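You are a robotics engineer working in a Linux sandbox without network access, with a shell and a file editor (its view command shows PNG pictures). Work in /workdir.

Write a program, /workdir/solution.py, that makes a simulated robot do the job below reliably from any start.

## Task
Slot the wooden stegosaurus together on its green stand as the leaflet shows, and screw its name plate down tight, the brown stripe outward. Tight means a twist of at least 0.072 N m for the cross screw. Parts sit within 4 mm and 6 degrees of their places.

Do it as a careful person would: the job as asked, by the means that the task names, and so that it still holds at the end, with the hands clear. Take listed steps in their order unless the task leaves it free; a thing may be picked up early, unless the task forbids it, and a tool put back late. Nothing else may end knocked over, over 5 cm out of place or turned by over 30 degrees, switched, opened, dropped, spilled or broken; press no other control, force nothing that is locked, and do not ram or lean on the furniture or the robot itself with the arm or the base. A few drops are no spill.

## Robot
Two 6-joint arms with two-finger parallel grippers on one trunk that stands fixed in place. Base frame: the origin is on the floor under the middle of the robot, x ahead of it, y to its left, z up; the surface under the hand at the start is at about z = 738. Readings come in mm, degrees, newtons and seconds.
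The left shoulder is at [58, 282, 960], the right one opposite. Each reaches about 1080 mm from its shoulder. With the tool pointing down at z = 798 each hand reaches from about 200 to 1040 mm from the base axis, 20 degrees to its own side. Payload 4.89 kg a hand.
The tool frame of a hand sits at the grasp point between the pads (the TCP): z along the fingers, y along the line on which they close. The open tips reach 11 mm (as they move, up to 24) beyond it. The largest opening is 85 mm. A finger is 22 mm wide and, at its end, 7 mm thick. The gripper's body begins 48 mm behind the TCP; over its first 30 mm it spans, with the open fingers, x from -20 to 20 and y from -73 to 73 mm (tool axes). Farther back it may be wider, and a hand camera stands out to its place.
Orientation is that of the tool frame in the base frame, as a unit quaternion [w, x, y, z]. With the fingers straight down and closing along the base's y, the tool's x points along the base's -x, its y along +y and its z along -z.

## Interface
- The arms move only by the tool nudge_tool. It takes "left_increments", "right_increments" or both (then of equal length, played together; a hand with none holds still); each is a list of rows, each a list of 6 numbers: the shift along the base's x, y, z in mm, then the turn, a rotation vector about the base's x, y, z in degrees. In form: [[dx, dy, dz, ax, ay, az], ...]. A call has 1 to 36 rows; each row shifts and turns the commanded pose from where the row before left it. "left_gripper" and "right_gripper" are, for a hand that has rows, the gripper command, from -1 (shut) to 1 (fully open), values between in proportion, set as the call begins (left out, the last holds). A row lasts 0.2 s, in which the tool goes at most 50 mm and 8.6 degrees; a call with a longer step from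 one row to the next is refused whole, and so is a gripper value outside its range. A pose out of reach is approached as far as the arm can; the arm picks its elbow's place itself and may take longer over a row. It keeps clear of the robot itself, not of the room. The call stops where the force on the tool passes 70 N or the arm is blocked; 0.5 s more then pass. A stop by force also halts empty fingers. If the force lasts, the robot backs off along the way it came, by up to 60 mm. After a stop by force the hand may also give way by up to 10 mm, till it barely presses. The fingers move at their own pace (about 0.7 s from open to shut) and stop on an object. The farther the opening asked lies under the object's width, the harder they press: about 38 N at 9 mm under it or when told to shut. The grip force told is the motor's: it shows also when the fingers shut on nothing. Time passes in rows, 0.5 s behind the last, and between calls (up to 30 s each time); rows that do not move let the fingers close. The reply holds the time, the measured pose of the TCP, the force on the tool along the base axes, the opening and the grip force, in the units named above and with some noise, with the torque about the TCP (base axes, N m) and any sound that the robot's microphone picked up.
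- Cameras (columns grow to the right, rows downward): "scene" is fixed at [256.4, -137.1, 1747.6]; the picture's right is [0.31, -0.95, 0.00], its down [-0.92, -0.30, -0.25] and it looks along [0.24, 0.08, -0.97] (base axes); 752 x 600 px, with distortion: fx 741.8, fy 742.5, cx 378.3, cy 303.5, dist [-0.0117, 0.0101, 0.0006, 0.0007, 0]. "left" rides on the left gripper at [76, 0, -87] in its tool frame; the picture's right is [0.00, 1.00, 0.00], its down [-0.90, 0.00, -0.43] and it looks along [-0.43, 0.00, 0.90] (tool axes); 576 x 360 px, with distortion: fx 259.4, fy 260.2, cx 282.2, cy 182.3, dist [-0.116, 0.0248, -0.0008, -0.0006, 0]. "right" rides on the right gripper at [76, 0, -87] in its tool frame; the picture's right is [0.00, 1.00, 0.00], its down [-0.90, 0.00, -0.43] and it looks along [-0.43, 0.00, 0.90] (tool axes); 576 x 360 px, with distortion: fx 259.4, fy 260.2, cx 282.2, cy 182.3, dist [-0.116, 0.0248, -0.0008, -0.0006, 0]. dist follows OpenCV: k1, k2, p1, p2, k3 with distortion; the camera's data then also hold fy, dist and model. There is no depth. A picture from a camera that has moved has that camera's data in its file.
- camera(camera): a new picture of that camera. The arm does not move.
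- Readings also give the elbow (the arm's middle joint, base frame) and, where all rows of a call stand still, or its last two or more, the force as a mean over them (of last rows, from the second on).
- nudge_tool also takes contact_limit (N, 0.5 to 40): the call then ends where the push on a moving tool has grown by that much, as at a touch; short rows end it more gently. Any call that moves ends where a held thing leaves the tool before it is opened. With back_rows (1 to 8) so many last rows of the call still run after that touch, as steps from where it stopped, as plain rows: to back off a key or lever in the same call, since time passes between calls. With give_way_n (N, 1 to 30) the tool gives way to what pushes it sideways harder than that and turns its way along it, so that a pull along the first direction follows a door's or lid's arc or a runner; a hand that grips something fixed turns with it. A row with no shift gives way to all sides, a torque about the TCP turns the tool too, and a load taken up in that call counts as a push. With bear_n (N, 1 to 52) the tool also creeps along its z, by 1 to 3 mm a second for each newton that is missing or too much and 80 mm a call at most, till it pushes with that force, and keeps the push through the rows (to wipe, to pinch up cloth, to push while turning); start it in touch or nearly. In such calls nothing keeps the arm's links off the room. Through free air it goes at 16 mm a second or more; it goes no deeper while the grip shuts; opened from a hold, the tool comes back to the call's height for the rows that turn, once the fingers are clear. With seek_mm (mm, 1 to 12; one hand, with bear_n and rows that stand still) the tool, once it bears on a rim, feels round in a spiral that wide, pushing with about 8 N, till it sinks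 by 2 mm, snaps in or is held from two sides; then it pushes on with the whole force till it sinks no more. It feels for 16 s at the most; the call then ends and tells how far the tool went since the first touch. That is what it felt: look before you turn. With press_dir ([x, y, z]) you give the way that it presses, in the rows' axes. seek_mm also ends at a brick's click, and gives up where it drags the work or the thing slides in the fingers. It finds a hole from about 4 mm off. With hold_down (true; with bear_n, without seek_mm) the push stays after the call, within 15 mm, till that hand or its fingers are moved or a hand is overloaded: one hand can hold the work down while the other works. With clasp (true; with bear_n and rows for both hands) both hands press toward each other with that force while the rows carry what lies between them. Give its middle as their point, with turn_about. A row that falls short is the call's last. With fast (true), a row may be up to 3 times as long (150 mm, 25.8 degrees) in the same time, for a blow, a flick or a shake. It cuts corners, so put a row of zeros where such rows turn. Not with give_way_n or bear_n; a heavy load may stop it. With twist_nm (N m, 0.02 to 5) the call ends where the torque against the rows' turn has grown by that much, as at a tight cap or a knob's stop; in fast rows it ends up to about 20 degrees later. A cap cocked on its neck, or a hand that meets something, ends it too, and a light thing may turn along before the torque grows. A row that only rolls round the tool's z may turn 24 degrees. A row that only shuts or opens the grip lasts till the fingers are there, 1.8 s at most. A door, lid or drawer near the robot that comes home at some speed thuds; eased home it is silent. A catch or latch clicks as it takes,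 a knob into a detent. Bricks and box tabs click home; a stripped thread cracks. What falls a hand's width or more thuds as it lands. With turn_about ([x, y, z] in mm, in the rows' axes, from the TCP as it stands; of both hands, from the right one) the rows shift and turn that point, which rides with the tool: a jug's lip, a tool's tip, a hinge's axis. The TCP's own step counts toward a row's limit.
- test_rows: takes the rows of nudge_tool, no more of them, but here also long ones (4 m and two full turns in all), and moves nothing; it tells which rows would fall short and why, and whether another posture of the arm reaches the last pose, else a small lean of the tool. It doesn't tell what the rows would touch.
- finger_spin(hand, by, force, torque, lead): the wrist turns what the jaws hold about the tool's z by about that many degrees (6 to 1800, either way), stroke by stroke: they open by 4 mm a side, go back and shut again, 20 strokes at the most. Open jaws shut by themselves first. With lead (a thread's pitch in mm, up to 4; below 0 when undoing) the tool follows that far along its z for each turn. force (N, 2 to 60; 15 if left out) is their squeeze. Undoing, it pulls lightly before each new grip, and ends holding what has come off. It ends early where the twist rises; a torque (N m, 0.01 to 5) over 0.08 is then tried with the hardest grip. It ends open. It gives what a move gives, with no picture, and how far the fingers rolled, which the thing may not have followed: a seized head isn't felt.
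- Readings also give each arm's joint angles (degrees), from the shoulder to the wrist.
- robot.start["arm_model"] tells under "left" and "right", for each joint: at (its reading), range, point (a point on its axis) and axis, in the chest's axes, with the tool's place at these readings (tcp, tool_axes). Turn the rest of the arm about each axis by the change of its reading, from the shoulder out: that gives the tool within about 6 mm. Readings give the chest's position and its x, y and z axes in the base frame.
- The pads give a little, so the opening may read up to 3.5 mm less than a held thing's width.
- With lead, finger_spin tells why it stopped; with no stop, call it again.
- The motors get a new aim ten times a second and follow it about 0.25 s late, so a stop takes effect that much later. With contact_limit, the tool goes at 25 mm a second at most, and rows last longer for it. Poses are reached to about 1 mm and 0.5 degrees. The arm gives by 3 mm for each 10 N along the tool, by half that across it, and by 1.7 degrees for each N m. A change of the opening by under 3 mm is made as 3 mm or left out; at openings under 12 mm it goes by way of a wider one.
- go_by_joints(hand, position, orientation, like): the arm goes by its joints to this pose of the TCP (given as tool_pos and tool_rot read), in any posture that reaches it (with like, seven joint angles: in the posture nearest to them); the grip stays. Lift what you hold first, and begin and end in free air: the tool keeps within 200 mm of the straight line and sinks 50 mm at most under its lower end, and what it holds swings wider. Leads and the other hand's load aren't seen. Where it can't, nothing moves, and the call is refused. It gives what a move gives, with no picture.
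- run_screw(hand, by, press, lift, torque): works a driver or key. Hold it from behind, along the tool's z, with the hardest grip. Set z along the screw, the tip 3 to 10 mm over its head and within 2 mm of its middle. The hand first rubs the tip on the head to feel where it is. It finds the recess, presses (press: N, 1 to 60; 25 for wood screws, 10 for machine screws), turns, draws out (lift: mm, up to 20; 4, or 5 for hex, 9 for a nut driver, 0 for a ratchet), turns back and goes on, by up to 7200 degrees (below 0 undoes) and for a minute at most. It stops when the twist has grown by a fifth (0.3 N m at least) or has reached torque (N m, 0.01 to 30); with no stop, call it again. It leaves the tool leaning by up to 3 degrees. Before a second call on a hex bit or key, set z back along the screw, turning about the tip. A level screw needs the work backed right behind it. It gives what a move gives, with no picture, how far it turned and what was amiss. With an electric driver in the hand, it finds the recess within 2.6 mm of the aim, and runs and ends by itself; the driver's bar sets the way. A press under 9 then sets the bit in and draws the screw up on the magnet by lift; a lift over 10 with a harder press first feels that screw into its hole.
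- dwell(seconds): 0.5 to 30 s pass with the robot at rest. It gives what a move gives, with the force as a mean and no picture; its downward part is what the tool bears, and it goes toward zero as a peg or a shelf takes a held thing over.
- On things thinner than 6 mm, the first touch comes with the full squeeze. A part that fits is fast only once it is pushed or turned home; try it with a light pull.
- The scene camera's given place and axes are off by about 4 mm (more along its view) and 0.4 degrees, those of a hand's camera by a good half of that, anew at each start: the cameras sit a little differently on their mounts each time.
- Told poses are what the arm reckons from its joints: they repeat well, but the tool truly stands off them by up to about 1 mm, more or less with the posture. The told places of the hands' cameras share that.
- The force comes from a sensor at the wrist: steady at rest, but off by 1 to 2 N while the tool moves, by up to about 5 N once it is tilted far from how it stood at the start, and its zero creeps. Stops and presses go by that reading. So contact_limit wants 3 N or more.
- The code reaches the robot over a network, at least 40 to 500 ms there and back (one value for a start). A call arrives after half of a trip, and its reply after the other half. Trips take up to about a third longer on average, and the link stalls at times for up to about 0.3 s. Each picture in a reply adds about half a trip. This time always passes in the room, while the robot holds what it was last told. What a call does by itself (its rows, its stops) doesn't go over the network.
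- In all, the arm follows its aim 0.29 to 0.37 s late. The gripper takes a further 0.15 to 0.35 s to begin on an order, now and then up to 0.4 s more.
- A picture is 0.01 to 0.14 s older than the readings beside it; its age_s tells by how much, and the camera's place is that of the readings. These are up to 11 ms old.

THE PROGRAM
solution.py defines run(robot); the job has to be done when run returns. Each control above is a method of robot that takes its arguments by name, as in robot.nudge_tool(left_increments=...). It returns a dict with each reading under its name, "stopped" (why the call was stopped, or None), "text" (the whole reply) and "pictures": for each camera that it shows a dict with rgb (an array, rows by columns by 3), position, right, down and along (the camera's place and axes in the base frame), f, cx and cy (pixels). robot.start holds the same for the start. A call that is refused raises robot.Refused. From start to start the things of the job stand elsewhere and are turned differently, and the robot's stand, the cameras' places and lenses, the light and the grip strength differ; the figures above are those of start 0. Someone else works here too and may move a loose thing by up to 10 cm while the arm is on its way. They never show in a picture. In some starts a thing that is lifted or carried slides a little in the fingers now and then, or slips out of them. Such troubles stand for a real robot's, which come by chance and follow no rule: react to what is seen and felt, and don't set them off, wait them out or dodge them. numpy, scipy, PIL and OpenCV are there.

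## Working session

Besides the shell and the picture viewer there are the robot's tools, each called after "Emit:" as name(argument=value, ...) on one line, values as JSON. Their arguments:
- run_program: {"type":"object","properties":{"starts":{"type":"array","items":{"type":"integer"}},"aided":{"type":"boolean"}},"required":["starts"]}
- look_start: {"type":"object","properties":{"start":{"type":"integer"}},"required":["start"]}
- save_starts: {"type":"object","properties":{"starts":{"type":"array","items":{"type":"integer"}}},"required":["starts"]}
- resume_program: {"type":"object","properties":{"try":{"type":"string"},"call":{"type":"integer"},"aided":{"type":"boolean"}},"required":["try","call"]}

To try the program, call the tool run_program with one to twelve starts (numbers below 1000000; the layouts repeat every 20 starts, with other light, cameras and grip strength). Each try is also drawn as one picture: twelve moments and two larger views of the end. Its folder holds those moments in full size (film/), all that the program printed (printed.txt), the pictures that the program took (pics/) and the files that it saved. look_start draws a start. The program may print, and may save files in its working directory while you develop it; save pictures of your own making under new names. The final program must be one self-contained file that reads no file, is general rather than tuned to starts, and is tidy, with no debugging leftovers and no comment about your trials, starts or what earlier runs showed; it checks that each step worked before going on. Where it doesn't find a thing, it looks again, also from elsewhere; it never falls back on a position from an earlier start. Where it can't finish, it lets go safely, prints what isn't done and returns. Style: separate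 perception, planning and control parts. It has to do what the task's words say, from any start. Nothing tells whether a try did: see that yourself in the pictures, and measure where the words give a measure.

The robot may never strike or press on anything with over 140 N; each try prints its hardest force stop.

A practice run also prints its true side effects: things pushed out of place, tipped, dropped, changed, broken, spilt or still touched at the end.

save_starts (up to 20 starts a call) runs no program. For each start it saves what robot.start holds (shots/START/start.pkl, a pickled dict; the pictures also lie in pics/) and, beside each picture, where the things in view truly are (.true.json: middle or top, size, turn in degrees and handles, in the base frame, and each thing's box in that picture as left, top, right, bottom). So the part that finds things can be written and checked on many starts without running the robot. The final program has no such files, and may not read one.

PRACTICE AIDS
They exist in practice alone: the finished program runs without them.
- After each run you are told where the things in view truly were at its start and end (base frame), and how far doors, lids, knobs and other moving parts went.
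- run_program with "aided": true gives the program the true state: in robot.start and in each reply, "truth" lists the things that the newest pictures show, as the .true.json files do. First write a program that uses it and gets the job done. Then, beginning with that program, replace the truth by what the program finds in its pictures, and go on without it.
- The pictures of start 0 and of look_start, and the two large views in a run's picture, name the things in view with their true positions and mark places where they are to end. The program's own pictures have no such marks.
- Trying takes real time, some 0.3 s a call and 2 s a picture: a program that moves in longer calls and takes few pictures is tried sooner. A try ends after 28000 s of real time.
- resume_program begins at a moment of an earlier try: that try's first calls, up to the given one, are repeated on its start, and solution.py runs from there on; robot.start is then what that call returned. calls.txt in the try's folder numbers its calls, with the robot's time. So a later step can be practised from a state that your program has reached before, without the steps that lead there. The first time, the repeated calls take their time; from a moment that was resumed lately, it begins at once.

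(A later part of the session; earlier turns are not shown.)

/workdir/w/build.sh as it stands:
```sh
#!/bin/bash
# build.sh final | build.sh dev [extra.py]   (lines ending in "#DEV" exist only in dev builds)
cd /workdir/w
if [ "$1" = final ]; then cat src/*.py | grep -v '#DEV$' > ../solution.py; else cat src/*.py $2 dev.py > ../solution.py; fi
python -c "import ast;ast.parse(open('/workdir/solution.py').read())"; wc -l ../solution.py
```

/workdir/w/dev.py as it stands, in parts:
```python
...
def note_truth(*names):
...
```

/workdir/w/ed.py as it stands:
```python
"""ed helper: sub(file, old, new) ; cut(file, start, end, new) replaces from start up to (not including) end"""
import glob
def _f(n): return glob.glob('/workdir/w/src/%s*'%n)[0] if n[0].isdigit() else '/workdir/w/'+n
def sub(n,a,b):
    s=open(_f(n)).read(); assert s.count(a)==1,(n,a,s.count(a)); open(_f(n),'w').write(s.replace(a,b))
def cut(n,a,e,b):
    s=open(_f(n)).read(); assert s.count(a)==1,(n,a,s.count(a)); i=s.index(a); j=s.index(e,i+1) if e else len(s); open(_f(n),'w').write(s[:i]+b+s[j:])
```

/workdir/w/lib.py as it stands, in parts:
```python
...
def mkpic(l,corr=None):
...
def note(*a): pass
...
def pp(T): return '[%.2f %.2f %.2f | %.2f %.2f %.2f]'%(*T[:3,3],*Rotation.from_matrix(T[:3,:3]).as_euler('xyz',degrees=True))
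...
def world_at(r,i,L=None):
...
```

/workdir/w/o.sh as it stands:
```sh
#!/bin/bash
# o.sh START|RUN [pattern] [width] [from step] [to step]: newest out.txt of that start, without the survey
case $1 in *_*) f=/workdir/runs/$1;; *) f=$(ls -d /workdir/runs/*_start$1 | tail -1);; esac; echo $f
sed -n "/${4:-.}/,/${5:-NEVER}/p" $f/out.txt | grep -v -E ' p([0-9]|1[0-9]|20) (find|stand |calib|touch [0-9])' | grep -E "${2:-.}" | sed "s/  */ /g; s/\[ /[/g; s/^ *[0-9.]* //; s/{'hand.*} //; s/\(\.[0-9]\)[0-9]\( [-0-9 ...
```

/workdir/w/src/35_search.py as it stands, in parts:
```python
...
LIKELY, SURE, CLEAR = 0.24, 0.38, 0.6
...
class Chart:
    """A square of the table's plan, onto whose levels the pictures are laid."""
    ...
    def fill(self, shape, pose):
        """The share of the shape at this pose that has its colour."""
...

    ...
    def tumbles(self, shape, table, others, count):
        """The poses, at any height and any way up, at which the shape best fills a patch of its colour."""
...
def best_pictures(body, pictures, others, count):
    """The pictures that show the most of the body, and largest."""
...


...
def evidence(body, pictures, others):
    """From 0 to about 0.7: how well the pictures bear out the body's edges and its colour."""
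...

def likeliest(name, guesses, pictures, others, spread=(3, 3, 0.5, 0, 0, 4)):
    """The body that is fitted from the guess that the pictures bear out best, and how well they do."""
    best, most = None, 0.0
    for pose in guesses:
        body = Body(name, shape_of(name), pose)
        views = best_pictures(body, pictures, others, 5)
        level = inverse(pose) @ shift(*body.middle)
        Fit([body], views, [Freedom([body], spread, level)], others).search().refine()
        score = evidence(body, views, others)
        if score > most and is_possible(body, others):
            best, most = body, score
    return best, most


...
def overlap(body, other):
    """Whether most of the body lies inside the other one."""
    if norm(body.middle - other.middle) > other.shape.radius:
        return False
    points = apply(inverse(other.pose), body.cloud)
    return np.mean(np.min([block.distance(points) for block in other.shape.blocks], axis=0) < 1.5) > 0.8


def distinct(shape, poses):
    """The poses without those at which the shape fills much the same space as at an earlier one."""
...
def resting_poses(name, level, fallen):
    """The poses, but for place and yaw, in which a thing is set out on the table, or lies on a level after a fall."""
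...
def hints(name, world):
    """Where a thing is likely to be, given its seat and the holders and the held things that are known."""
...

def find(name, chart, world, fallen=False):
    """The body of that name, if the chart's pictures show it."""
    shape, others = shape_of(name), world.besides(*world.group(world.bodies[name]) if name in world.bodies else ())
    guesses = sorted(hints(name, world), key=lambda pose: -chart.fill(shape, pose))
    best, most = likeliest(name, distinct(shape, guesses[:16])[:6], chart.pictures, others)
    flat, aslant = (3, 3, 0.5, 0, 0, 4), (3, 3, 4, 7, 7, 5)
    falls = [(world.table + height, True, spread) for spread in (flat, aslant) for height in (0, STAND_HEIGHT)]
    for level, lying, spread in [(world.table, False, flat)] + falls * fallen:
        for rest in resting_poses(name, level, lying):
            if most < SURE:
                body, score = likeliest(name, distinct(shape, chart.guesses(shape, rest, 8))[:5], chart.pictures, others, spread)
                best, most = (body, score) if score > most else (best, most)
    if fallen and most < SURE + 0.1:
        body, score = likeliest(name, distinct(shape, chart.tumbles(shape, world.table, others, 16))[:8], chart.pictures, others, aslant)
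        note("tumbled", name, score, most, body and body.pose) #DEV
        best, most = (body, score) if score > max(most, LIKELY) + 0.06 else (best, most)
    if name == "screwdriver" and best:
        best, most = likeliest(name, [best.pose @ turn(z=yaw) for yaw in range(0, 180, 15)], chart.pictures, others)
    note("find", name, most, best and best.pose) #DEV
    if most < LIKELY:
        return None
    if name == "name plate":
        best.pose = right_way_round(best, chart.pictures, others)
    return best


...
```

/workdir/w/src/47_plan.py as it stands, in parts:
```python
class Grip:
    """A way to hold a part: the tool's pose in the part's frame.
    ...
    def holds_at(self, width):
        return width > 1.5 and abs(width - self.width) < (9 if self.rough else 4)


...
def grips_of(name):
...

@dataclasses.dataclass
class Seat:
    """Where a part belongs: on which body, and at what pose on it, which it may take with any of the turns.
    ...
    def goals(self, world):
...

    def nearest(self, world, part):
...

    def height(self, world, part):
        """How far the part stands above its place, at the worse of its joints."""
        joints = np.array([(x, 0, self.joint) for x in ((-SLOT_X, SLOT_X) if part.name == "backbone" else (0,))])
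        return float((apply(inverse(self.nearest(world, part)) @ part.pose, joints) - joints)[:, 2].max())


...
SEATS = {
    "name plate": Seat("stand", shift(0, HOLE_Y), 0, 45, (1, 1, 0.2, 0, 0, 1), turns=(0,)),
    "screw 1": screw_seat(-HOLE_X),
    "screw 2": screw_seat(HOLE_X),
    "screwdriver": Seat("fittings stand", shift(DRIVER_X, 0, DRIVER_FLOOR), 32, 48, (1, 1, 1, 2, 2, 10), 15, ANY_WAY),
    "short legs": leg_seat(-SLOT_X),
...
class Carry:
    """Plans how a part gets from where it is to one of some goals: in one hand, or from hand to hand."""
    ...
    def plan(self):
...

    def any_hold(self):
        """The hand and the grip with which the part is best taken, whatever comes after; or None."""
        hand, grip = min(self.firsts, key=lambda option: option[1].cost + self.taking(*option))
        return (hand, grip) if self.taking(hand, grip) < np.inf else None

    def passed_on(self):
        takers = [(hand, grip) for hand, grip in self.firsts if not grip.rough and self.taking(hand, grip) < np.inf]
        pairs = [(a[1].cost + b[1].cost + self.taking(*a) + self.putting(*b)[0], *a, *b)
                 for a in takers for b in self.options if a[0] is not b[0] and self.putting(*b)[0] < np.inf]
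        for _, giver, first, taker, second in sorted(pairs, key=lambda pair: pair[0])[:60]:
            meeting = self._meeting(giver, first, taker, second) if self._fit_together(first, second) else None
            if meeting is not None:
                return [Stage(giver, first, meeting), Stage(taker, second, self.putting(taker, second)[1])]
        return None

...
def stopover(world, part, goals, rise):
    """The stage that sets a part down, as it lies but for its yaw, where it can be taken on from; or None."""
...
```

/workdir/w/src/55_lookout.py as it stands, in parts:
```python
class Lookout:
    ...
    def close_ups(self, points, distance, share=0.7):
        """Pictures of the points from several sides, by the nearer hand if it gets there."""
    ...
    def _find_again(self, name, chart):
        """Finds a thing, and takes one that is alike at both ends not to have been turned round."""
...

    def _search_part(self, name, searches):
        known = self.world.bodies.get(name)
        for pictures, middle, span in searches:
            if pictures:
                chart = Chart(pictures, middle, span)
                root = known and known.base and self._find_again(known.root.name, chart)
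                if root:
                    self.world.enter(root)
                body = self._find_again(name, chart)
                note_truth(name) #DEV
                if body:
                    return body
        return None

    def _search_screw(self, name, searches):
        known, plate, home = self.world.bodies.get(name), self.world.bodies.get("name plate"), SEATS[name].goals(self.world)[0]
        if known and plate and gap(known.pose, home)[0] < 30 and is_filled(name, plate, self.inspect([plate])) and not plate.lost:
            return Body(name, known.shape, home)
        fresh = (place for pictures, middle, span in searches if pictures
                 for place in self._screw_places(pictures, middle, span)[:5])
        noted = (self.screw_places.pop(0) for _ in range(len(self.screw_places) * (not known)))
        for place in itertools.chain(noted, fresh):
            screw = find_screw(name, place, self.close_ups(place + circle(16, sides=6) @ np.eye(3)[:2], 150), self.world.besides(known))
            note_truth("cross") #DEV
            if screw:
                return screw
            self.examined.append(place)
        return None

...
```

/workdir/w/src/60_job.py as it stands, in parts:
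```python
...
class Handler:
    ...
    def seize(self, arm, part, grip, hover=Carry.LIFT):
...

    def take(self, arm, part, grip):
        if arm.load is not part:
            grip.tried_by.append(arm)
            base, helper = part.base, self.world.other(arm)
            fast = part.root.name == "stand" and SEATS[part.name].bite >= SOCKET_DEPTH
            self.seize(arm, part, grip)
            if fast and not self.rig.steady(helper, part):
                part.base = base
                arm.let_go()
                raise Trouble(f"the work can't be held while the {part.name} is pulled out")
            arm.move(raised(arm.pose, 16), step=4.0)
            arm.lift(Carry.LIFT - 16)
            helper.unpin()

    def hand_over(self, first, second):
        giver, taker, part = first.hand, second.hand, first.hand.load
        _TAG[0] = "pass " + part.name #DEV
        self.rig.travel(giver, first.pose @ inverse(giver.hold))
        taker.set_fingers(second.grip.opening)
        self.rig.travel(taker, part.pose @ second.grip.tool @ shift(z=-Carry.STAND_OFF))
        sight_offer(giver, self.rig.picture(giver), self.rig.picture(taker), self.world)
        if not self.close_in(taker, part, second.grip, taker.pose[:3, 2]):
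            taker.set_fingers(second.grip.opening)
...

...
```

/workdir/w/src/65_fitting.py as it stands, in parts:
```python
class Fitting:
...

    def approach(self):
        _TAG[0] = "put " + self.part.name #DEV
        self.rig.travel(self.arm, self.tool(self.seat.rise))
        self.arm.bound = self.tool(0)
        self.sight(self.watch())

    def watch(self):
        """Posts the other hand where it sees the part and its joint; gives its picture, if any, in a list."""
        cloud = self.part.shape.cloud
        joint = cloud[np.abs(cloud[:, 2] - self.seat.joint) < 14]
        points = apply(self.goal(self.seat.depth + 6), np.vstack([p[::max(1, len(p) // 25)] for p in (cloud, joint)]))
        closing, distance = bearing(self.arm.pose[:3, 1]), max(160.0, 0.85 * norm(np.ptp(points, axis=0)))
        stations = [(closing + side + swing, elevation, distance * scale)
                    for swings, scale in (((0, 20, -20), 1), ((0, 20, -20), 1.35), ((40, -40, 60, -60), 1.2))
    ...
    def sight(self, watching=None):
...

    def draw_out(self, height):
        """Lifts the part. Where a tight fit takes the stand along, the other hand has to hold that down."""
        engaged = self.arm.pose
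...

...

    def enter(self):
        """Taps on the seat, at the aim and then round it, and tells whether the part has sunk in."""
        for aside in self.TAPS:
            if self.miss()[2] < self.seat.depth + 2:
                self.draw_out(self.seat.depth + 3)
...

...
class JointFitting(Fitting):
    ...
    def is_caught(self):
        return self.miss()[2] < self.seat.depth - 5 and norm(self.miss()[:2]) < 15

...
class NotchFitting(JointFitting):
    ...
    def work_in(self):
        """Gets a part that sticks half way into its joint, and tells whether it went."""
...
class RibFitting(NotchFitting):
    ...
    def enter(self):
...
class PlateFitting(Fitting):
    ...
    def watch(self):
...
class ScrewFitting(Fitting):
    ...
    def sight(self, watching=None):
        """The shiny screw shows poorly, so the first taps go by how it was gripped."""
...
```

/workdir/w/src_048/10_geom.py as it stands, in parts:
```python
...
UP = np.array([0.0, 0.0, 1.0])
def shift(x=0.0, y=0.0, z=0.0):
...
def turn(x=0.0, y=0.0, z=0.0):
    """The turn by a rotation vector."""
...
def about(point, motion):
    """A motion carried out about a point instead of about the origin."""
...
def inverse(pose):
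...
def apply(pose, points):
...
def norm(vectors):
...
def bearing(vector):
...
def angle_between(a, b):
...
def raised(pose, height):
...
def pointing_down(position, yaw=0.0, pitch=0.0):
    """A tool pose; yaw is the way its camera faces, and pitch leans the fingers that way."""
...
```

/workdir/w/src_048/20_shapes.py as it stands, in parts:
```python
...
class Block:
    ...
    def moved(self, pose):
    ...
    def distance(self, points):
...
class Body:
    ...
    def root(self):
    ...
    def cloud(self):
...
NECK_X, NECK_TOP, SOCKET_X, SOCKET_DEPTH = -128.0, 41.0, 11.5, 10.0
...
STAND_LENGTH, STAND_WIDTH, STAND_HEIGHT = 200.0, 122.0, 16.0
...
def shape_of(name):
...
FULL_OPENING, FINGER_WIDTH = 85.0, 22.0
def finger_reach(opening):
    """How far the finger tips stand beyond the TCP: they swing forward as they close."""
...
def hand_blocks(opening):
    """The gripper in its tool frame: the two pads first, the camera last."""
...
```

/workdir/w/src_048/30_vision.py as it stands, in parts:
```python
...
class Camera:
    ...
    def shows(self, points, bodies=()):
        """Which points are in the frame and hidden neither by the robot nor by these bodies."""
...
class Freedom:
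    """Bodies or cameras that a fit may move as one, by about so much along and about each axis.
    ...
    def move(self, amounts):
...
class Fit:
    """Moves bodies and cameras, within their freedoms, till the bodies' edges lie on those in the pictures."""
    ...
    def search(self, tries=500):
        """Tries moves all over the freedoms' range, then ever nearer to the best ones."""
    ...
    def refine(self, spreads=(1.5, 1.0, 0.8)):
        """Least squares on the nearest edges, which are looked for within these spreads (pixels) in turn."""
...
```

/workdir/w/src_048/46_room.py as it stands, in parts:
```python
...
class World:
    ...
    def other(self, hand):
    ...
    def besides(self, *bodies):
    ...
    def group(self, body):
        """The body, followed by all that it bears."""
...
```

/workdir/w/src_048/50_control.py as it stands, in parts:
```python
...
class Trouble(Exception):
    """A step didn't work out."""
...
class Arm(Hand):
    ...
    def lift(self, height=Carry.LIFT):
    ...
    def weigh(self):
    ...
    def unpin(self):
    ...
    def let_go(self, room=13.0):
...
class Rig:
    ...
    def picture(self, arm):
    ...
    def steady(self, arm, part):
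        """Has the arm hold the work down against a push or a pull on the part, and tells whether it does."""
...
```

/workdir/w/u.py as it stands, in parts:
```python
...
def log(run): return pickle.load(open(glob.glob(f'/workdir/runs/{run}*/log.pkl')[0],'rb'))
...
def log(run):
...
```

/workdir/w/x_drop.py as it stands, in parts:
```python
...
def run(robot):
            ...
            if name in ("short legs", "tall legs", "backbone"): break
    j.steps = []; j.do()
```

```bash
cd /workdir/w; python z.py 4 "71:48,54,56,65:backbone:130" "71:54,56,65,71:tall legs:60"; grep -E "^c2(1[4-9]|2[0-2]) " ../runs/049_start71/calls.log | cut -c1-210;  ./o.sh 71 "rub " 150 "DROP backbone" "is stuck"
```

```text
c214 nudge_tool left {'left_increments': [3.1, 6.0, 0.5, -0.1, -0.2, -0.1, 5], 'contact_limit': 4.0} [568.2, 53.5, 905.3] [0.0, -0.4, 0.7] [0.05, -0.02, 0.02] 4.9 None None
c215 nudge_tool left {'left_increments': [-0.0, -0.0, -8.9, 0.0, 0.0, 0.0, 16], 'contact_limit': 3.0} [568.0, 53.8, 901.3] [0.0, 0.5, 2.0] [0.03, 0.02, 0.02] 4.9 stopped in row 9 (left hand): the force on the t
c216 nudge_tool left {'left_increments': [-0.9, -11.2, -6.8, 0.9, -0.0, 0.0, 29], 'contact_limit': 14.0} [567.7, 42.3, 896.9] [1.6, 2.4, 7.2] [-0.27, -0.07, -0.05] 5.3 None None
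c219 nudge_tool left {'left_increments': [-0.5, -1.5, -13.6, 2.3, -0.1, -2.0, 22], 'contact_limit': 10.0} [568.5, 42.1, 893.4] [0.2, 0.5, 2.2] [-0.01, 0.0, 0.08] 5.3 stopped in row 15 (left hand): the force on 
/workdir/runs/049_start71
c240 p63 rub 1 [-4.0 0.2 14.3 | -0.2 -5.9 -0.7] [-1.8 1.1 5.7]
c241 p63 rub 2 [-3.5 0.3 14.3 | -0.2 -5.8 -0.7] [-0.5 5.7 6.7]
c242 p63 rub 3 [-2.2 0.2 11.1 | -0.1 -5.7 -0.7] [-0.4 4. 4.6]
c243 p63 rub 4 [-2.3 0.3 9.8 | -0.3 -5.2 -0.6] [-1.2 7.6 5.6]
c244 p63 rub 5 [-2.1 0.4 9.5 | -0.3 -5.1 -0.6] [-1.3 9.5 6.4]
c245 p63 rub 4 [-1.9 0.4 9.5 | -0.3 -5.2 -0.6] [-2.2 8.1 8.4]
c246 p63 rub 3 [-2.2 0.4 9.2 | -0.1 -5.6 -0.6] [-0.6 5. 7. ]
c247 p63 rub 2 [-2.4 0.4 9.2 | -0.1 -5.7 -0.6] [-0.7 1.6 4.7]
c248 p63 rub 1 [-3.0 0.0 8.9 | -0.1 -5.7 -0.6] [-1.5 -0.3 6.9]
c249 p63 rub 0 [-3.9 0.1 8.8 | -0.2 -6.0 -0.6] [-1.4 -2. 6.6]
c250 p63 rub -1 [-5.2 -0.0 8.5 | -0.2 -6.0 -0.6] [-1.1 -1.8 6.4]
c251 p63 rub -2 [-7.2 -0.0 8.4 | -0.0 -5.8 -0.6] [0. -1.7 5.1]
c252 p63 rub -3 [-8.5 0.0 8.2 | -0.0 -5.8 -0.6] [-0.9 -3.9 6.9]
c253 p63 rub -4 [-8.9 -0.1 8.3 | -0.2 -6.0 -0.6] [-0.9 -6.4 6.6]
c254 p63 rub -5 [-9.5 -0.2 8.4 | -0.0 -6.1 -0.6] [-0.9 -7.8 6.6]
c255 p63 rub -6 [-10.1 -0.2 8.4 | -0.1 -6.4 -0.6] [-1.5 -9.9 6.5]
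c256 p63 rub -5 [-10.4 -0.1 8.5 | -0.1 -6.2 -0.6] [-1.3 -4.9 6.7]
c257 p63 rub -4 [-10.1 -0.2 8.3 | -0.1 -6.0 -0.6] [-0.8 -2.9 6.7]
c258 p63 rub -3 [-9.7 -0.0 8.3 | -0.0 -5.8 -0.6] [-0.5 -1.4 6.8]
c259 p63 rub -2 [-8.8 -0.3 7.9 | -0.2 -5.5 -0.6] [-0.2 0.6 5.2]
c260 p63 rub -1 [-7.6 -0.3 7.9 | -0.1 -5.4 -0.6] [-0.3 2.3 6.8]
c261 p63 rub 0 [-6.1 -0.2 7.8 | -0.3 -5.4 -0.6] [-2.8 1.8 7.2]
```

View /workdir/w/a.png

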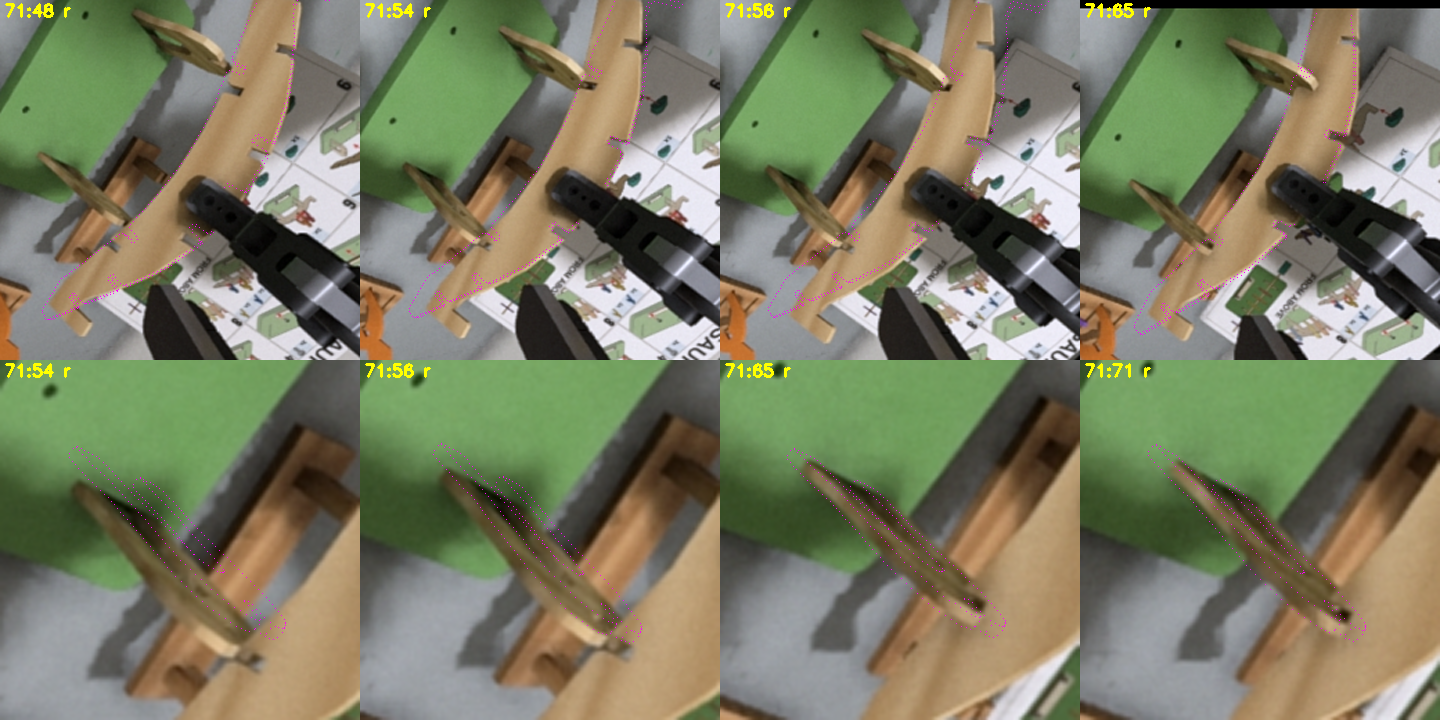

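```bash
cd /workdir/w; ./o.sh 64 "DROP|TROUBLE|FAILED|tumbled| find |stopover|any hold| plan " 130 "STEP fit short" | awk '!s[substr($0,index($0,$3))]++' | head -50
```

```text
/workdir/runs/049_start64
c56 p20 plan short legs right [0.0 0.0 86.4 | 180.0 0.0 90.0] 0.00
c68 p23 DROP short legs [645.2 40.8 760.6 | -0.1 -0.1 77.2] [-63.1 19.8 14.1 | -0.1 -0.1 -179.7]
c97 p27 plan tall legs right [0.0 0.0 103.2 | 180.0 0.0 90.0] 0.00
c106 p28 DROP tall legs [607.2 153.0 804.6 | 0.0 -0.0 156.1] [-169.0 -42.7 58.3 | 0.0 -0.0 -101.2]
c108 p28 TROUBLE the tall legs isn't where it was
c116 p31 find tall legs 0.62 [607.2 153.0 734.6 | 0.0 0.0 155.6]
c116 p31 plan tall legs left [0.0 0.0 103.2 | 180.0 0.0 90.0] 0.00
c143 p38 plan backbone right [14.0 0.0 80.6 | 180.0 0.0 0.0] 0.00
c157 p41 DROP backbone [630.7 -23.6 819.3 | -0.1 0.0 -102.4] [0.0 18.4 72.6 | -0.2 0.0 0.1]
c216 p56 plan red rib right [0.0 0.0 84.4 | 180.0 0.0 90.0] 0.50
c228 p59 DROP red rib [644.1 15.6 866.1 | -1.1 0.0 77.9] [-34.2 19.2 119.9 | -1.1 0.0 179.8]
c230 p59 TROUBLE the red rib isn't where it was
c238 p62 tumbled red rib 0.7 0.27 [645.0 16.4 817.4 | -2.0 -0.4 82.2]
c238 p62 find red rib 0.70 [645.0 16.4 817.4 | -2.0 -0.4 82.2]
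c250 p65 TROUBLE the red rib isn't home
c250 p65 plan red rib left [0.0 0.0 84.4 | 180.0 0.0 90.0] 0.50
c280 p72 plan orange rib right [0.0 0.0 101.4 | 180.0 0.0 90.0] 0.00
c290 p73 DROP orange rib [564.4 -110.8 903.0 | 0.3 -0.6 114.9] [106.6 -32.2 156.7 | 0.3 -0.5 -143.1]
c292 p73 TROUBLE the orange rib isn't where it was
c300 p76 tumbled orange rib 0.4 0.12 [424.0 -196.8 730.1 | -2.2 -39.8 -109.6]
c300 p76 find orange rib 0.44 [424.0 -196.8 730.1 | -2.2 -39.8 -109.6]
c300 p76 TROUBLE no hand can take the orange rib there
c303 p76 FAILED orange rib
c303 p76 plan yellow rib right [0.0 0.0 92.4 | 180.0 0.0 90.0] 0.00
c312 p77 DROP yellow rib [564.8 170.6 871.4 | 0.1 0.0 155.7] [-168.8 -89.9 124.8 | 0.1 0.0 -102.3]
c314 p77 TROUBLE the yellow rib isn't where it was
c323 p80 find yellow rib 0.57 [565.8 171.5 734.9 | 0.0 0.0 155.4]
c323 p80 plan yellow rib left [0.0 0.0 92.4 | 180.0 0.0 90.0] 0.00
c351 p87 plan blue rib right [0.0 0.0 73.4 | 180.0 0.0 90.0] 1.00
c361 p88 DROP blue rib [576.6 -14.3 912.7 | 0.5 -0.0 101.3] [9.8 -40.0 166.4 | 0.5 0.0 -156.7]
c363 p88 TROUBLE the blue rib isn't where it was
c371 p91 tumbled blue rib 0.6 0.21 [545.3 -25.7 766.3 | 116.8 -0.1 -71.5]
c371 p91 find blue rib 0.63 [545.3 -25.7 766.3 | 116.8 -0.1 -71.5]
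c371 p91 plan blue rib left [0.0 29.0 -5.7 | 0.0 -50.0 90.0] 3.00 right [0.0 0.0 73.4 | 180.0 0.0 -90.0] 1.00
c417 p101 plan tail spikes right [0.0 0.0 47.4 | 180.0 0.0 -90.0] 0.00
c426 p102 DROP tail spikes [417.3 -236.8 867.1 | 0.0 0.0 -12.3] [260.3 -150.9 120.9 | 0.0 0.0 89.4]
c428 p102 TROUBLE the tail spikes isn't where it was
c435 p105 find tail spikes 0.63 [399.9 -227.1 732.7 | -176.3 90.0 0.0]
c435 p105 TROUBLE no hand can take the tail spikes there
c435 p105 FAILED tail spikes
c435 p105 plan head left [4.0 0.0 29.2 | 180.0 0.0 0.0] 0.00
c448 p108 DROP head [667.4 121.3 835.9 | -2.2 1.9 -102.2] [-141.6 20.0 89.3 | -2.2 2.0 -0.2]
c450 p108 TROUBLE the head isn't where it was
c458 p111 find head 0.56 [667.1 120.5 809.2 | -2.0 -0.3 -102.0]
```

```bash
cd /workdir/w; python - <<'EOF'
import glob,re,numpy as np
for f in sorted(glob.glob('../runs/0[34]*/out.txt')):
    if f<'../runs/036' or '049' in f: continue
    name='';first=0
    for l in open(f):
        if ' grasp ' in l: name=l.split('grasp ')[1][:11];first=2
        m=re.search(r'sighted \[([^\]]*)\]',l)
        if m and first:
            first-=1
            v=np.array(m.group(1).replace('|','').split(),float)
            if np.linalg.norm(v[:3])>3 or np.linalg.norm(v[3:])>4 and 'screw' not in name: print(f[8:20],name,2-first,v)
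EOF
python z.py 4 "70:42,43,44:870,-90,800:70" "65:28,29,30:877,-96,800:70" "65:32,33:903,-115,900:70"
```

```text
038_start50/ backbone 4. 1 [ 1.02 -0.16 -5.09  0.04 -0.55  0.  ]
038_start50/ blue rib 5. 1 [ 0.54  0.54 -8.44 -0.02 -0.09 -0.01]
038_start50/ tail spikes 1 [ 3.300e-01 -6.170e+00 -2.300e-01 -1.192e+01 -7.000e-02 -1.000e-02]
039_start60/ backbone 4. 1 [-2.96 -0.01  0.9   0.01 -0.44 -0.  ]
039_start60/ orange rib  1 [-0.52  0.02 -6.68  0.25  0.02  0.02]
039_start63/ orange rib  1 [-0.53  0.44 -4.26  0.27  0.11 -0.04]
039_start63/ blue rib 4. 1 [-0.2   0.28 -4.47  0.01 -0.01 -0.02]
040_start61/ short legs  1 [  0.24   0.16 -16.45   0.41  -0.3    0.11]
040_start61/ red rib 4.8 1 [ 0.22  0.41 -3.45 -0.19 -0.06  0.04]
040_start61/ blue rib 5. 1 [-0.66  1.78 -4.51  0.52  0.07  0.  ]
040_start65/ red rib 4.8 1 [-0.05  0.42 -3.43 -0.13  0.03  0.05]
040_start67/ screwdriver 1 [  0.36   0.26 -13.21   0.04   0.33   0.  ]
040_start68/ blue rib 4. 1 [ 0.15  0.84 -8.89  0.61 -0.08  0.02]
042_start71/ short legs  1 [ 1.31  1.5  -3.86  1.27 -0.15  0.04]
042_start82/ tall legs 4 1 [-0.5  -0.22 -4.12  0.28  0.31 -0.05]
042_start82/ backbone 4. 1 [ 0.58  0.4  -5.89  0.1  -0.59  0.13]
044_start109 yellow rib  1 [ 0.17  2.63 -3.61  1.74 -0.03 -0.04]
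044_start74/ tall legs 4 2 [ 0.25  0.12 -3.1   0.34  0.14  0.03]
045_start77/ yellow rib  1 [ 0.57  1.01 -4.07  0.67 -0.03  0.06]
045_start79/ blue rib 4. 1 [-0.19 -1.74 -4.95  0.13  0.04  0.02]
045_start79/ head 21.90  1 [ 1.31 -0.07 -2.92 -0.04 -2.55  0.1 ]
047_start80/ short legs  1 [-0.31  0.27 -6.77  0.25  0.09 -0.05]
047_start81/ blue rib 5. 1 [ 0.26 -3.32  0.92 -1.17  0.01 -0.03]
048_start83/ tail spikes 1 [-0.04 -4.31 -0.35 -1.62  0.08 -0.05]
048_start86/ short legs  1 [ 0.02 -0.51 -8.83 -0.16 -0.21  0.24]
048_start86/ tall legs 4 1 [ 0.18  2.11 -6.77  1.13 -0.02  0.03]
048_start91/ short legs  1 [  0.31  -0.59 -15.89  -0.36  -0.19  -0.02]
048_start92/ orange rib  1 [-0.42 -0.68 -4.45  0.32  0.03  0.03]
```

View /workdir/w/a.png

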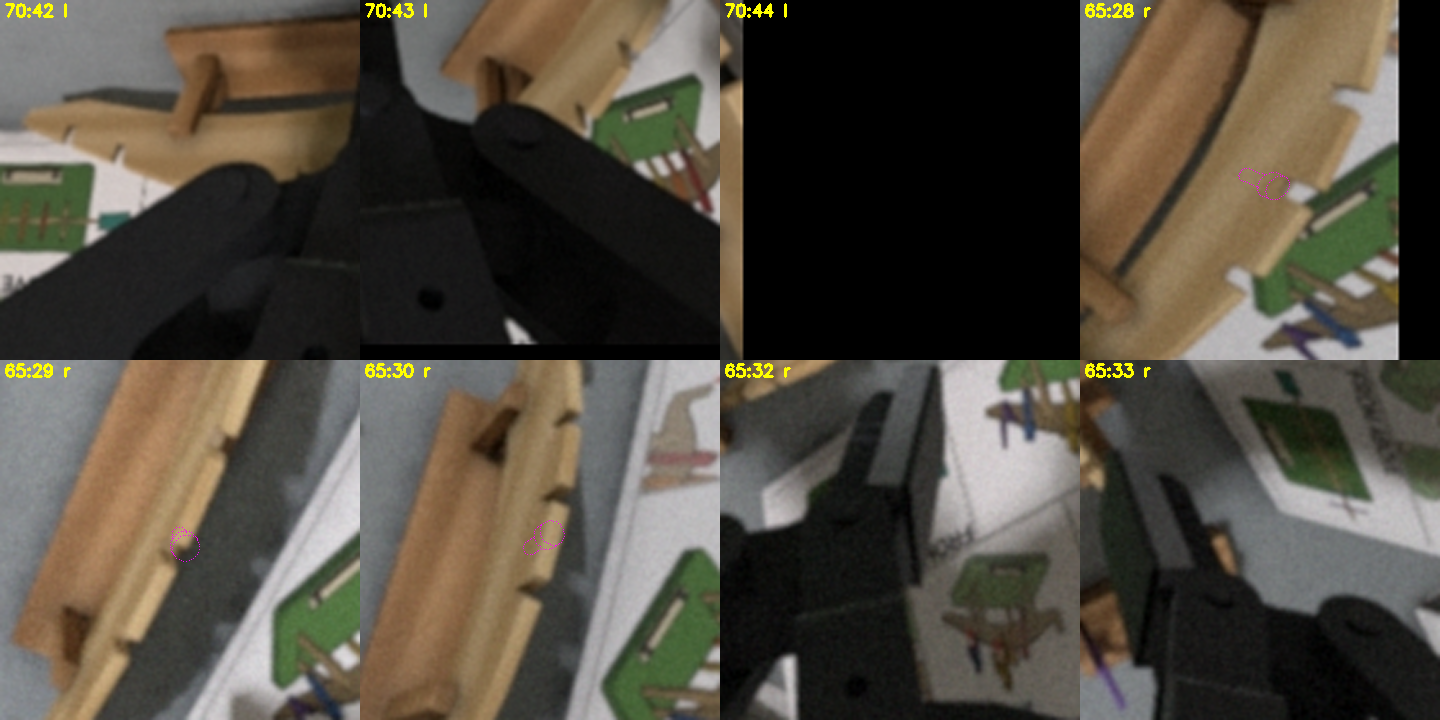

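```bash
cd /workdir/w; cat > e1.py <<'EOF'
from ed import *
cut('35','def find(name, chart, world, fallen=False):','    if name == "screwdriver" and best:','''def twins(body):
    """The body's pose, and those in which it is turned end for end or upside down on the same spot."""
    centre = body.shape.faces.mean(0)
    axes = np.linalg.svd(body.shape.faces - centre, full_matrices=False)[2]
    return distinct(body.shape, [body.pose] + [body.pose @ about(centre, turn(*180 * axis)) for axis in axes])


def could_lean(body, pictures, others, table):
    """Whether something bears the body up, nothing else takes up its room, and two pictures show much of it."""
    gaps = [block.distance(apply(inverse(other.pose), body.cloud)) for other in others for block in other.shape.blocks]
    near = cdist(body.cloud[::3], np.vstack([other.cloud for other in others])).min(1) < 5
    height = body.cloud[:, 2].min() - table
    borne = -3 < height and min(height, np.min(gaps)) < 4
    printed = any(other.name == "leaflet" and np.median(other.shape.blocks[0].moved(other.pose).distance(body.cloud)) < 12 for other in others)
    return borne and near.mean() < 0.3 and not printed and sum(p.shows(body.cloud[::3], others).mean() > 0.45 for p in pictures) > 1


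def find(name, chart, world, fallen=False):
    """The body of that name, if the chart's pictures show it."""
    shape, others = shape_of(name), world.besides(*world.group(world.bodies[name]) if name in world.bodies else ())
    guesses = sorted(hints(name, world), key=lambda pose: -chart.fill(shape, pose))
    best, most = likeliest(name, distinct(shape, guesses[:16])[:6], chart.pictures, others)
    sway = min(7, 450 / shape.radius)
    flat, aslant = (3, 3, 0.5, 0, 0, 4), (3, 3, 4, sway, sway, min(5, sway))
    falls = [(world.table + height, True, spread) for spread in (flat, aslant) for height in (0, STAND_HEIGHT)]
    for level, lying, spread in [(world.table, False, flat)] + falls * fallen:
        for rest in resting_poses(name, level, lying):
            if most < SURE:
                body, score = likeliest(name, distinct(shape, chart.guesses(shape, rest, 8))[:5], chart.pictures, others, spread)
                best, most = (body, score) if score > most else (best, most)
    for guesses in (lambda: distinct(shape, chart.tumbles(shape, world.table, others, 16))[:8], lambda: twins(best) if best else []):
        for pose in guesses() if fallen and most < CLEAR else ():
            body, score = likeliest(name, [pose], chart.pictures, others, aslant, rounds=2)
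            note("tumbled", name, score, most, body and body.pose) if score > LIKELY else 0 #DEV
            if score > max(most, LIKELY) + 0.05 and could_lean(body, chart.pictures, others, world.table):
                best, most = body, score
''')
sub('35','''def likeliest(name, guesses, pictures, others, spread=(3, 3, 0.5, 0, 0, 4)):''','''def likeliest(name, guesses, pictures, others, spread=(3, 3, 0.5, 0, 0, 4), rounds=1):''')
sub('35','''        Fit([body], views, [Freedom([body], spread, level)], others).search().refine()
''','''        for _ in range(rounds):
            Fit([body], views, [Freedom([body], spread, level)], others).search().refine()
''')
cut('55','    def _search_part(self, name, searches):','    def _search_screw(','''    def _spot(self, name, pictures, middle, span):
        """Finds a thing in the pictures, after what it sat in and after the stand, if that isn't in its place."""
        known, stand, chart = self.world.bodies.get(name), self.world.bodies["stand"], Chart(pictures, middle, span)
        views = [picture for picture in pictures if picture.shows(stand.cloud[::10]).mean() > 0.4]
        bearers = {known.root} if known and known.base else set()
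        if views and known is not stand and evidence(stand, views, self.world.besides()) < SURE:
            bearers.add(stand)
        for found in filter(None, [self._find_again(bearer.name, chart) for bearer in bearers]):
            self.world.enter(found)
        note_truth(name) #DEV
        return self._find_again(name, chart)

    def _search_part(self, name, searches):
        """A thing counts as found once it is there at a closer look, too."""
        for pictures, middle, span in searches:
            body = pictures and self._spot(name, pictures, middle, span)
            if body:
                closer = self.close_ups(body.cloud[::len(body.cloud) // 30], max(200.0, 1.5 * body.shape.radius), share=0.5)
                body = self._spot(name, closer + best_pictures(body, pictures, [], 2), body.middle, 220)
            if body:
                return body
        return None

''')
sub('47','''        return width > 1.5 and abs(width - self.width) < (9 if self.rough else 4)''','''        return width > 1.5 and (width < self.width + 9 if self.rough else abs(width - self.width) < 4)''')
sub('47','''@dataclasses.dataclass
class Seat:''','''def rough_grips(part):
    """Grips from above on any limb of a part as it lies; narrow and evenly wide limbs cost least."""
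    skin, grips = apply(part.pose, np.vstack([part.shape.points, part.shape.faces])), []
    skin = skin[np.argsort(skin[:, 2])]
    spots = skin[np.unique(np.round(skin / max(12, part.shape.radius / 8)), axis=0, return_index=True)[1]]
    for spot, yaw, lean in itertools.product(spots, range(0, 180, 15), (0, 25, -25)):
        tips = pointing_down(spot + 0.7 * UP, yaw, lean)
        x, y, z = apply(inverse(tips), skin).T
        lane = np.sort(np.r_[0, y[(np.abs(x) < FINGER_WIDTH / 2) & (z < 1)]])
        first, last = next(run[[0, -1]] for run in np.split(lane, np.flatnonzero(np.diff(lane) > 22) + 1) if run[-1] >= 0)
        limb = (first <= y) & (y <= last) & (z < -2.5)
        widths = [np.ptp(np.r_[y[limb & (np.abs(x - along) < 4)], (first + last) / 2]) for along in (-7, 0, 7)]
        slack = last - first - np.mean(widths)
        if widths[1] > 3 and slack < 5 and last - first < 66:
            tool = tips @ shift(0, (first + last) / 2, -finger_reach(last - first))
            grip = Grip(inverse(part.pose) @ tool, last - first, 4 + slack + (last - first) / 30 + abs(lean) / 25, True, True)
            if all(block.distance(apply(inverse(tool), skin)).min() > 1 for block in hand_blocks(grip.opening)):
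                grips += [grip, Grip(grip.tool @ turn(z=180), grip.width, grip.cost, True, True)]
    return grips


@dataclasses.dataclass
class Seat:''')
cut('47','    def any_hold(self):','    def passed_on(self):','''    def any_hold(self):
        """The hand and the grip with which the part is best taken, whatever comes after; or None."""
        best, least = None, np.inf
        for grip in sorted(grips_of(self.part.name) + rough_grips(self.part), key=lambda grip: grip.cost):
            for hand in self.world.hands:
                if grip.cost < least and grip.cost + self.taking(hand, grip) < least:
                    best, least = (hand, grip), grip.cost + self.taking(hand, grip)
        return best

''')
sub('47','''    def height(self, world, part):''','''    def has_caught(self, world, part):
        miss = (inverse(self.nearest(world, part)) @ part.pose)[:3, 3]
        return miss[2] < self.depth - 5 and norm(miss[:2]) < 15

    def height(self, world, part):''')
sub('65','''        return self.miss()[2] < self.seat.depth - 5 and norm(self.miss()[:2]) < 15''','''        return self.seat.has_caught(self.world, self.part)''')
sub('65','''    def draw_out(self, height):
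        """A pull would take the legs out of the stand."""''','''    def approach(self):
        if self.is_caught():
            self.free_force = self.arm.weigh()
            self.sight(self.watch())
        else:
            super().approach()

    def hover(self, height):
        if not self.is_caught():
            super().hover(height)

    def draw_out(self, height):
        """A pull would take the legs out of the stand."""''')
sub('65','''    def enter(self):
        if any(SEATS[legs.name]''','''    def enter(self):
        if self.is_caught():
            return self.work_in()
        if any(SEATS[legs.name]''')
cut('60','    def take(self, arm, part, grip):','    def hand_over(','''    def take(self, arm, part, grip):
        """Grips a part and lifts it, unless it is the backbone and the legs would come along."""
        if arm.load is part:
            return
        grip.tried_by.append(arm)
        base, helper, seat = part.base, self.world.other(arm), SEATS[part.name]
        fast = part.root.name == "stand" and seat.bite >= SOCKET_DEPTH
        self.seize(arm, part, grip)
        if fast and part.name == "backbone" and seat.has_caught(self.world, part):
            return
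        if fast and not self.rig.steady(helper, part):
            part.base = base
            arm.let_go()
            raise Trouble(f"the work can't be held while the {part.name} is pulled out")
        arm.move(raised(arm.pose, 16), step=4.0)
        arm.lift(Carry.LIFT - 16)
        helper.unpin()

''')
EOF
python e1.py; cat > t52.py <<'EOF'
"""re-runs the finds after drops: t52.py RUN_GLOB"""
from lib import *
import sys,re,time
TR={'short legs':'short leg','tall legs':'tall leg','tail spikes':'tail spike','backbone':'dinosaur backbone','head':'dinosaur head'}
for f in sorted(glob.glob('/workdir/runs/%s/out.txt'%sys.argv[1])):
    r=f.split('/')[-2];L=log(r);seen=set()
    for l in open(f):
        m=re.search(r' p(\d+) find ([a-z ]+) (\d\.\d\d)',l)
        if not m or m.group(2) not in SEATS or L[int(m.group(1))-1]['tag']!='close': continue
        i,n=int(m.group(1))-1,m.group(2)
        if len(sys.argv)>2 and n not in sys.argv[2]: continue
        w=world_at(r,i,L);P=[mkpic(L[k]) for k in (i-2,i-1,i)]
        T=[t for k in (i,i-1,i-2) for t in L[k]['truth'] or [] if TR.get(n,n) in t['name']]
        t=time.time();b=find(n,Chart(P,w.bodies[n].middle,220),w,True)
        s=''
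        if b:
            e=evidence(b,P,w.besides(w.bodies[n]));part=w.enter(b);seat=SEATS[n]
            s='%.2f %s y%.0f t%.0f'%(e,b.middle.round(),bearing(b.pose[:3,0]),angle_between(b.pose[:3,2],UP))
            if not part.base:
                c=Carry(w,part,seat.goals(w),seat.rise);p=c.plan();s+=' plan %s'%(p and len(p))
                if not p: h=c.any_hold();s+=' hold %s'%(h and '%s w%.0f c%.1f'%(pp(h[1].tool),h[1].width,h[1].cost))
        print(r[9:],i,n,'| true',T and '%s y%d t%d'%(np.int32(T[0]['centre']),T[0]['yaw'],T[0]['tilt']),'|',s,'%.0fs'%(time.time()-t),flush=True)
EOF
export OMP_NUM_THREADS=1 OPENBLAS_NUM_THREADS=1; python t52.py "049_start6[04]" > a.txt 2>&1 & python t52.py "049_start[67][1350]" 2>&1 | grep -v "^60"; wait; cat a.txt
```

```text
63 25 short legs | true [795   1 757] y54 t90 | 0.72 [795.   1. 756.] y91 t90 plan 2 3s
63 45 backbone | true [853  -4 769] y-80 t4 | 0.70 [853.  -4. 769.] y-80 t3 plan 1 10s
63 49 backbone | true [825 -24 757] y154 t90 | 0.72 [825. -24. 756.] y154 t90 plan None hold [131.00 -22.10 29.74 | -90.00 18.84 0.00] w28 c5.8 5s
65 30 tall legs | true [ 201 -257    7] y38 t90 | 0.28 [730. -63. 799.] y-69 t0 plan 1 4s
65 34 tall legs | true [ 201 -257    7] y38 t90 |  4s
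65 38 tall legs | true [ 201 -257    7] y38 t90 |  4s
70 27 short legs | true [ 676 -160  799] y-90 t3 | 0.60 [ 677. -160.  798.] y-90 t3 plan 1 3s
70 44 tall legs | true [679  58 808] y92 t2 | 0.57 [679.  58. 808.] y92 t3 plan 1 4s
71 23 short legs | true [577  40 767] y-74 t90 | 0.71 [578.  41. 767.] y-85 t90 plan 2 2s
71 43 backbone | true [653 -24 779] y-86 t4 | 0.60 [654. -24. 780.] y-86 t4 plan 1 9s
71 74 backbone | true [561  53 842] y86 t16 | 0.37 [560.  29. 846.] y-94 t2 9s
60 23 short legs | true [ 554 -144  796] y-76 t0 | 0.57 [ 554. -144.  796.] y-76 t0 plan 1 5s
60 34 tall legs | true [559  83 741] y-92 t90 | 0.65 [558.  83. 740.] y-100 t90 plan 2 3s
60 47 backbone | true [ 541 -150  843] y-91 t0 | 0.55 [ 542. -150.  843.] y-91 t1 10s
64 30 tall legs | true [607 153 785] y-24 t0 | 0.62 [607. 153. 785.] y156 t0 0s
64 61 red rib | true [643  16 856] y-98 t2 | 0.70 [644.  16. 856.] y-98 t2 4s
64 75 orange rib | true [ 435 -169  766] y-108 t132 |  4s
64 79 yellow rib | true [566 172 779] y-24 t0 | 0.57 [566. 172. 779.] y155 t0 2s
64 90 blue rib | true [518 -34 752] y-72 t118 | 0.63 [518. -35. 752.] y109 t117 plan 2 5s
64 104 tail spikes | true [ 375 -225  733] y136 t90 | 0.63 [ 376. -226.  733.] y176 t90 plan None hold [-22.67 23.81 43.52 | 90.00 -56.32 90.00] w8 c5.7 1s
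64 110 head | true [667 121 819] y-102 t5 | 0.68 [668. 121. 820.] y-102 t6 2s
```

```bash
cd /workdir/w; cat > t53.py <<'EOF'
from lib import *
r='049_start64';L=log(r);i=75;n='orange rib'
w=world_at(r,i,L);P=[mkpic(L[k]) for k in (i-2,i-1,i)];sh=shape_of(n);others=w.besides(w.bodies[n])
ch=Chart(P,w.bodies[n].middle,220)
for g in distinct(sh,ch.tumbles(sh,w.table,others,16))[:8]:
    b,s=likeliest(n,[g],P,others,(3,3,4,7,7,5),2)
    if b:
        gaps=[block.distance(apply(inverse(o.pose),b.cloud)) for o in others for block in o.shape.blocks]
        near=cdist(b.cloud[::3],np.vstack([o.cloud for o in others])).min(1)<5
        print('%.2f'%s,b.middle,'%.0f'%angle_between(b.pose[:3,2],UP),'%.1f %.1f %.2f'%(np.min(gaps),b.cloud[:,2].min()-w.table,near.mean()),np.array([p.shows(b.cloud[::3],others).mean() for p in P]))
EOF
python t53.py; python z.py 4 "64:73,74,75,103:435,-169,766:80"
```

```text
0.42 [ 437.12 -164.38  769.95] 38 -2.9 -1.7 0.19 [0.23 0.8  0.4 ]
0.29 [ 441.49 -159.74  774.16] 31 -12.9 -5.9 0.15 [0.31 0.71 0.52]
0.25 [ 461.78 -164.3   782.57] 141 1.3 12.7 0.03 [0.73 1.   0.88]
0.37 [ 436.54 -159.91  775.15] 38 -4.8 2.6 0.23 [0.28 0.74 0.44]
0.19 [ 432.71 -145.    769.75] 29 -14.9 -6.0 0.39 [0.33 0.54 0.51]
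0.16 [ 446.65 -151.17  789.69] 42 -9.9 6.2 0.31 [0.6  0.67 0.63]
0.28 [ 422.94 -169.71  760.7 ] 130 -3.5 -3.0 0.25 [0.1  0.74 0.19]
0.33 [ 416.41 -170.51  756.7 ] 111 -1.0 4.9 0.08 [0.12 0.67 0.19]
```

View /workdir/w/a.png

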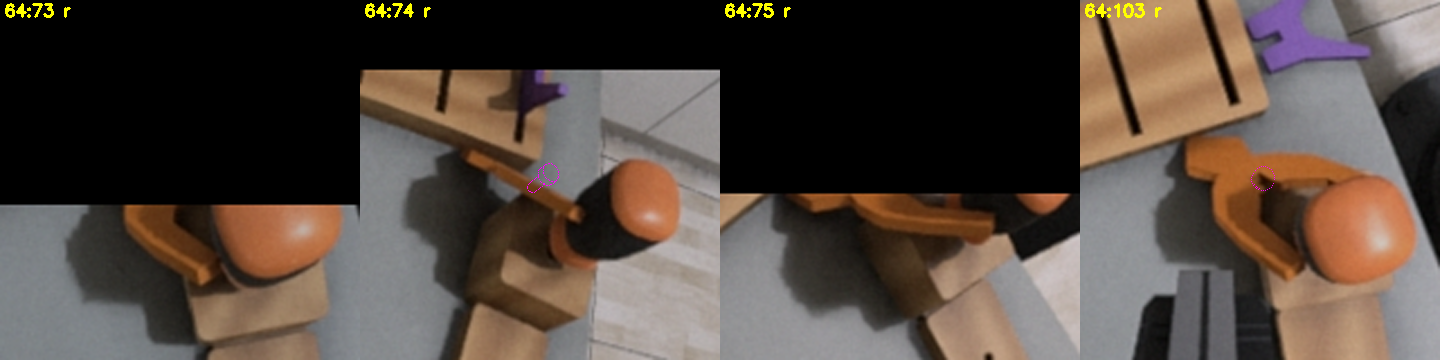

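```bash
cd /workdir/w; cat > e1.py <<'EOF'
from ed import *
sub('35','''    return np.mean(np.min([block.distance(points) for block in other.shape.blocks], axis=0) < 1.5) > 0.8''','''    inside = np.min([block.distance(points) for block in other.shape.blocks], axis=0) < 1.5
    return inside.mean() > (0.5 if body.shape.colour == other.shape.colour else 0.8)''')
EOF
python e1.py; cat > t53.py <<'EOF'
from lib import *
import time
r='049_start64';L=log(r);i=104;n='orange rib'
w=world_at(r,i,L);P=[mkpic(L[k]) for k in (i-2,i-1,i)];sh=shape_of(n)
b=find(n,Chart(P,w.bodies[n].middle,220),w,True);print(b.middle,angle_between(b.pose[:3,2],UP),evidence(b,P,w.besides(w.bodies[n])))
part=w.enter(b);seat=SEATS[n];t=time.time()
c=Carry(w,part,seat.goals(w),seat.rise);p=c.plan();print(p,time.time()-t)
h=c.any_hold();print(h and (pp(h[1].tool),h[1].width,h[1].cost,pp(part.pose@h[1].tool)),len(rough_grips(part)),time.time()-t)
print(stopover(w,part,seat.goals(w),seat.rise),time.time()-t)
EOF
python t53.py
```

```text
[ 435.84 -170.16  764.97] 131.55599773924547 0.5621040680645171
[<lib.Stage object at 0x7efd48df5a90>, <lib.Stage object at 0x7efd48e00b90>] 3.0327587127685547
('[14.69 0.00 -5.91 | 0.00 56.00 180.00]', np.float64(58.0), 4.266666666666667, '[416.83 -142.74 810.99 | 158.17 -10.65 96.18]') 316 3.7222089767456055
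None 3.7314701080322266
```

```bash
cd /workdir/w; sed -i 's/    j.steps = \[\]; j.do()/    j.handler.unload()/' x_drop.py; ./build.sh dev x_drop.py
```

```text
3315 ../solution.py
```

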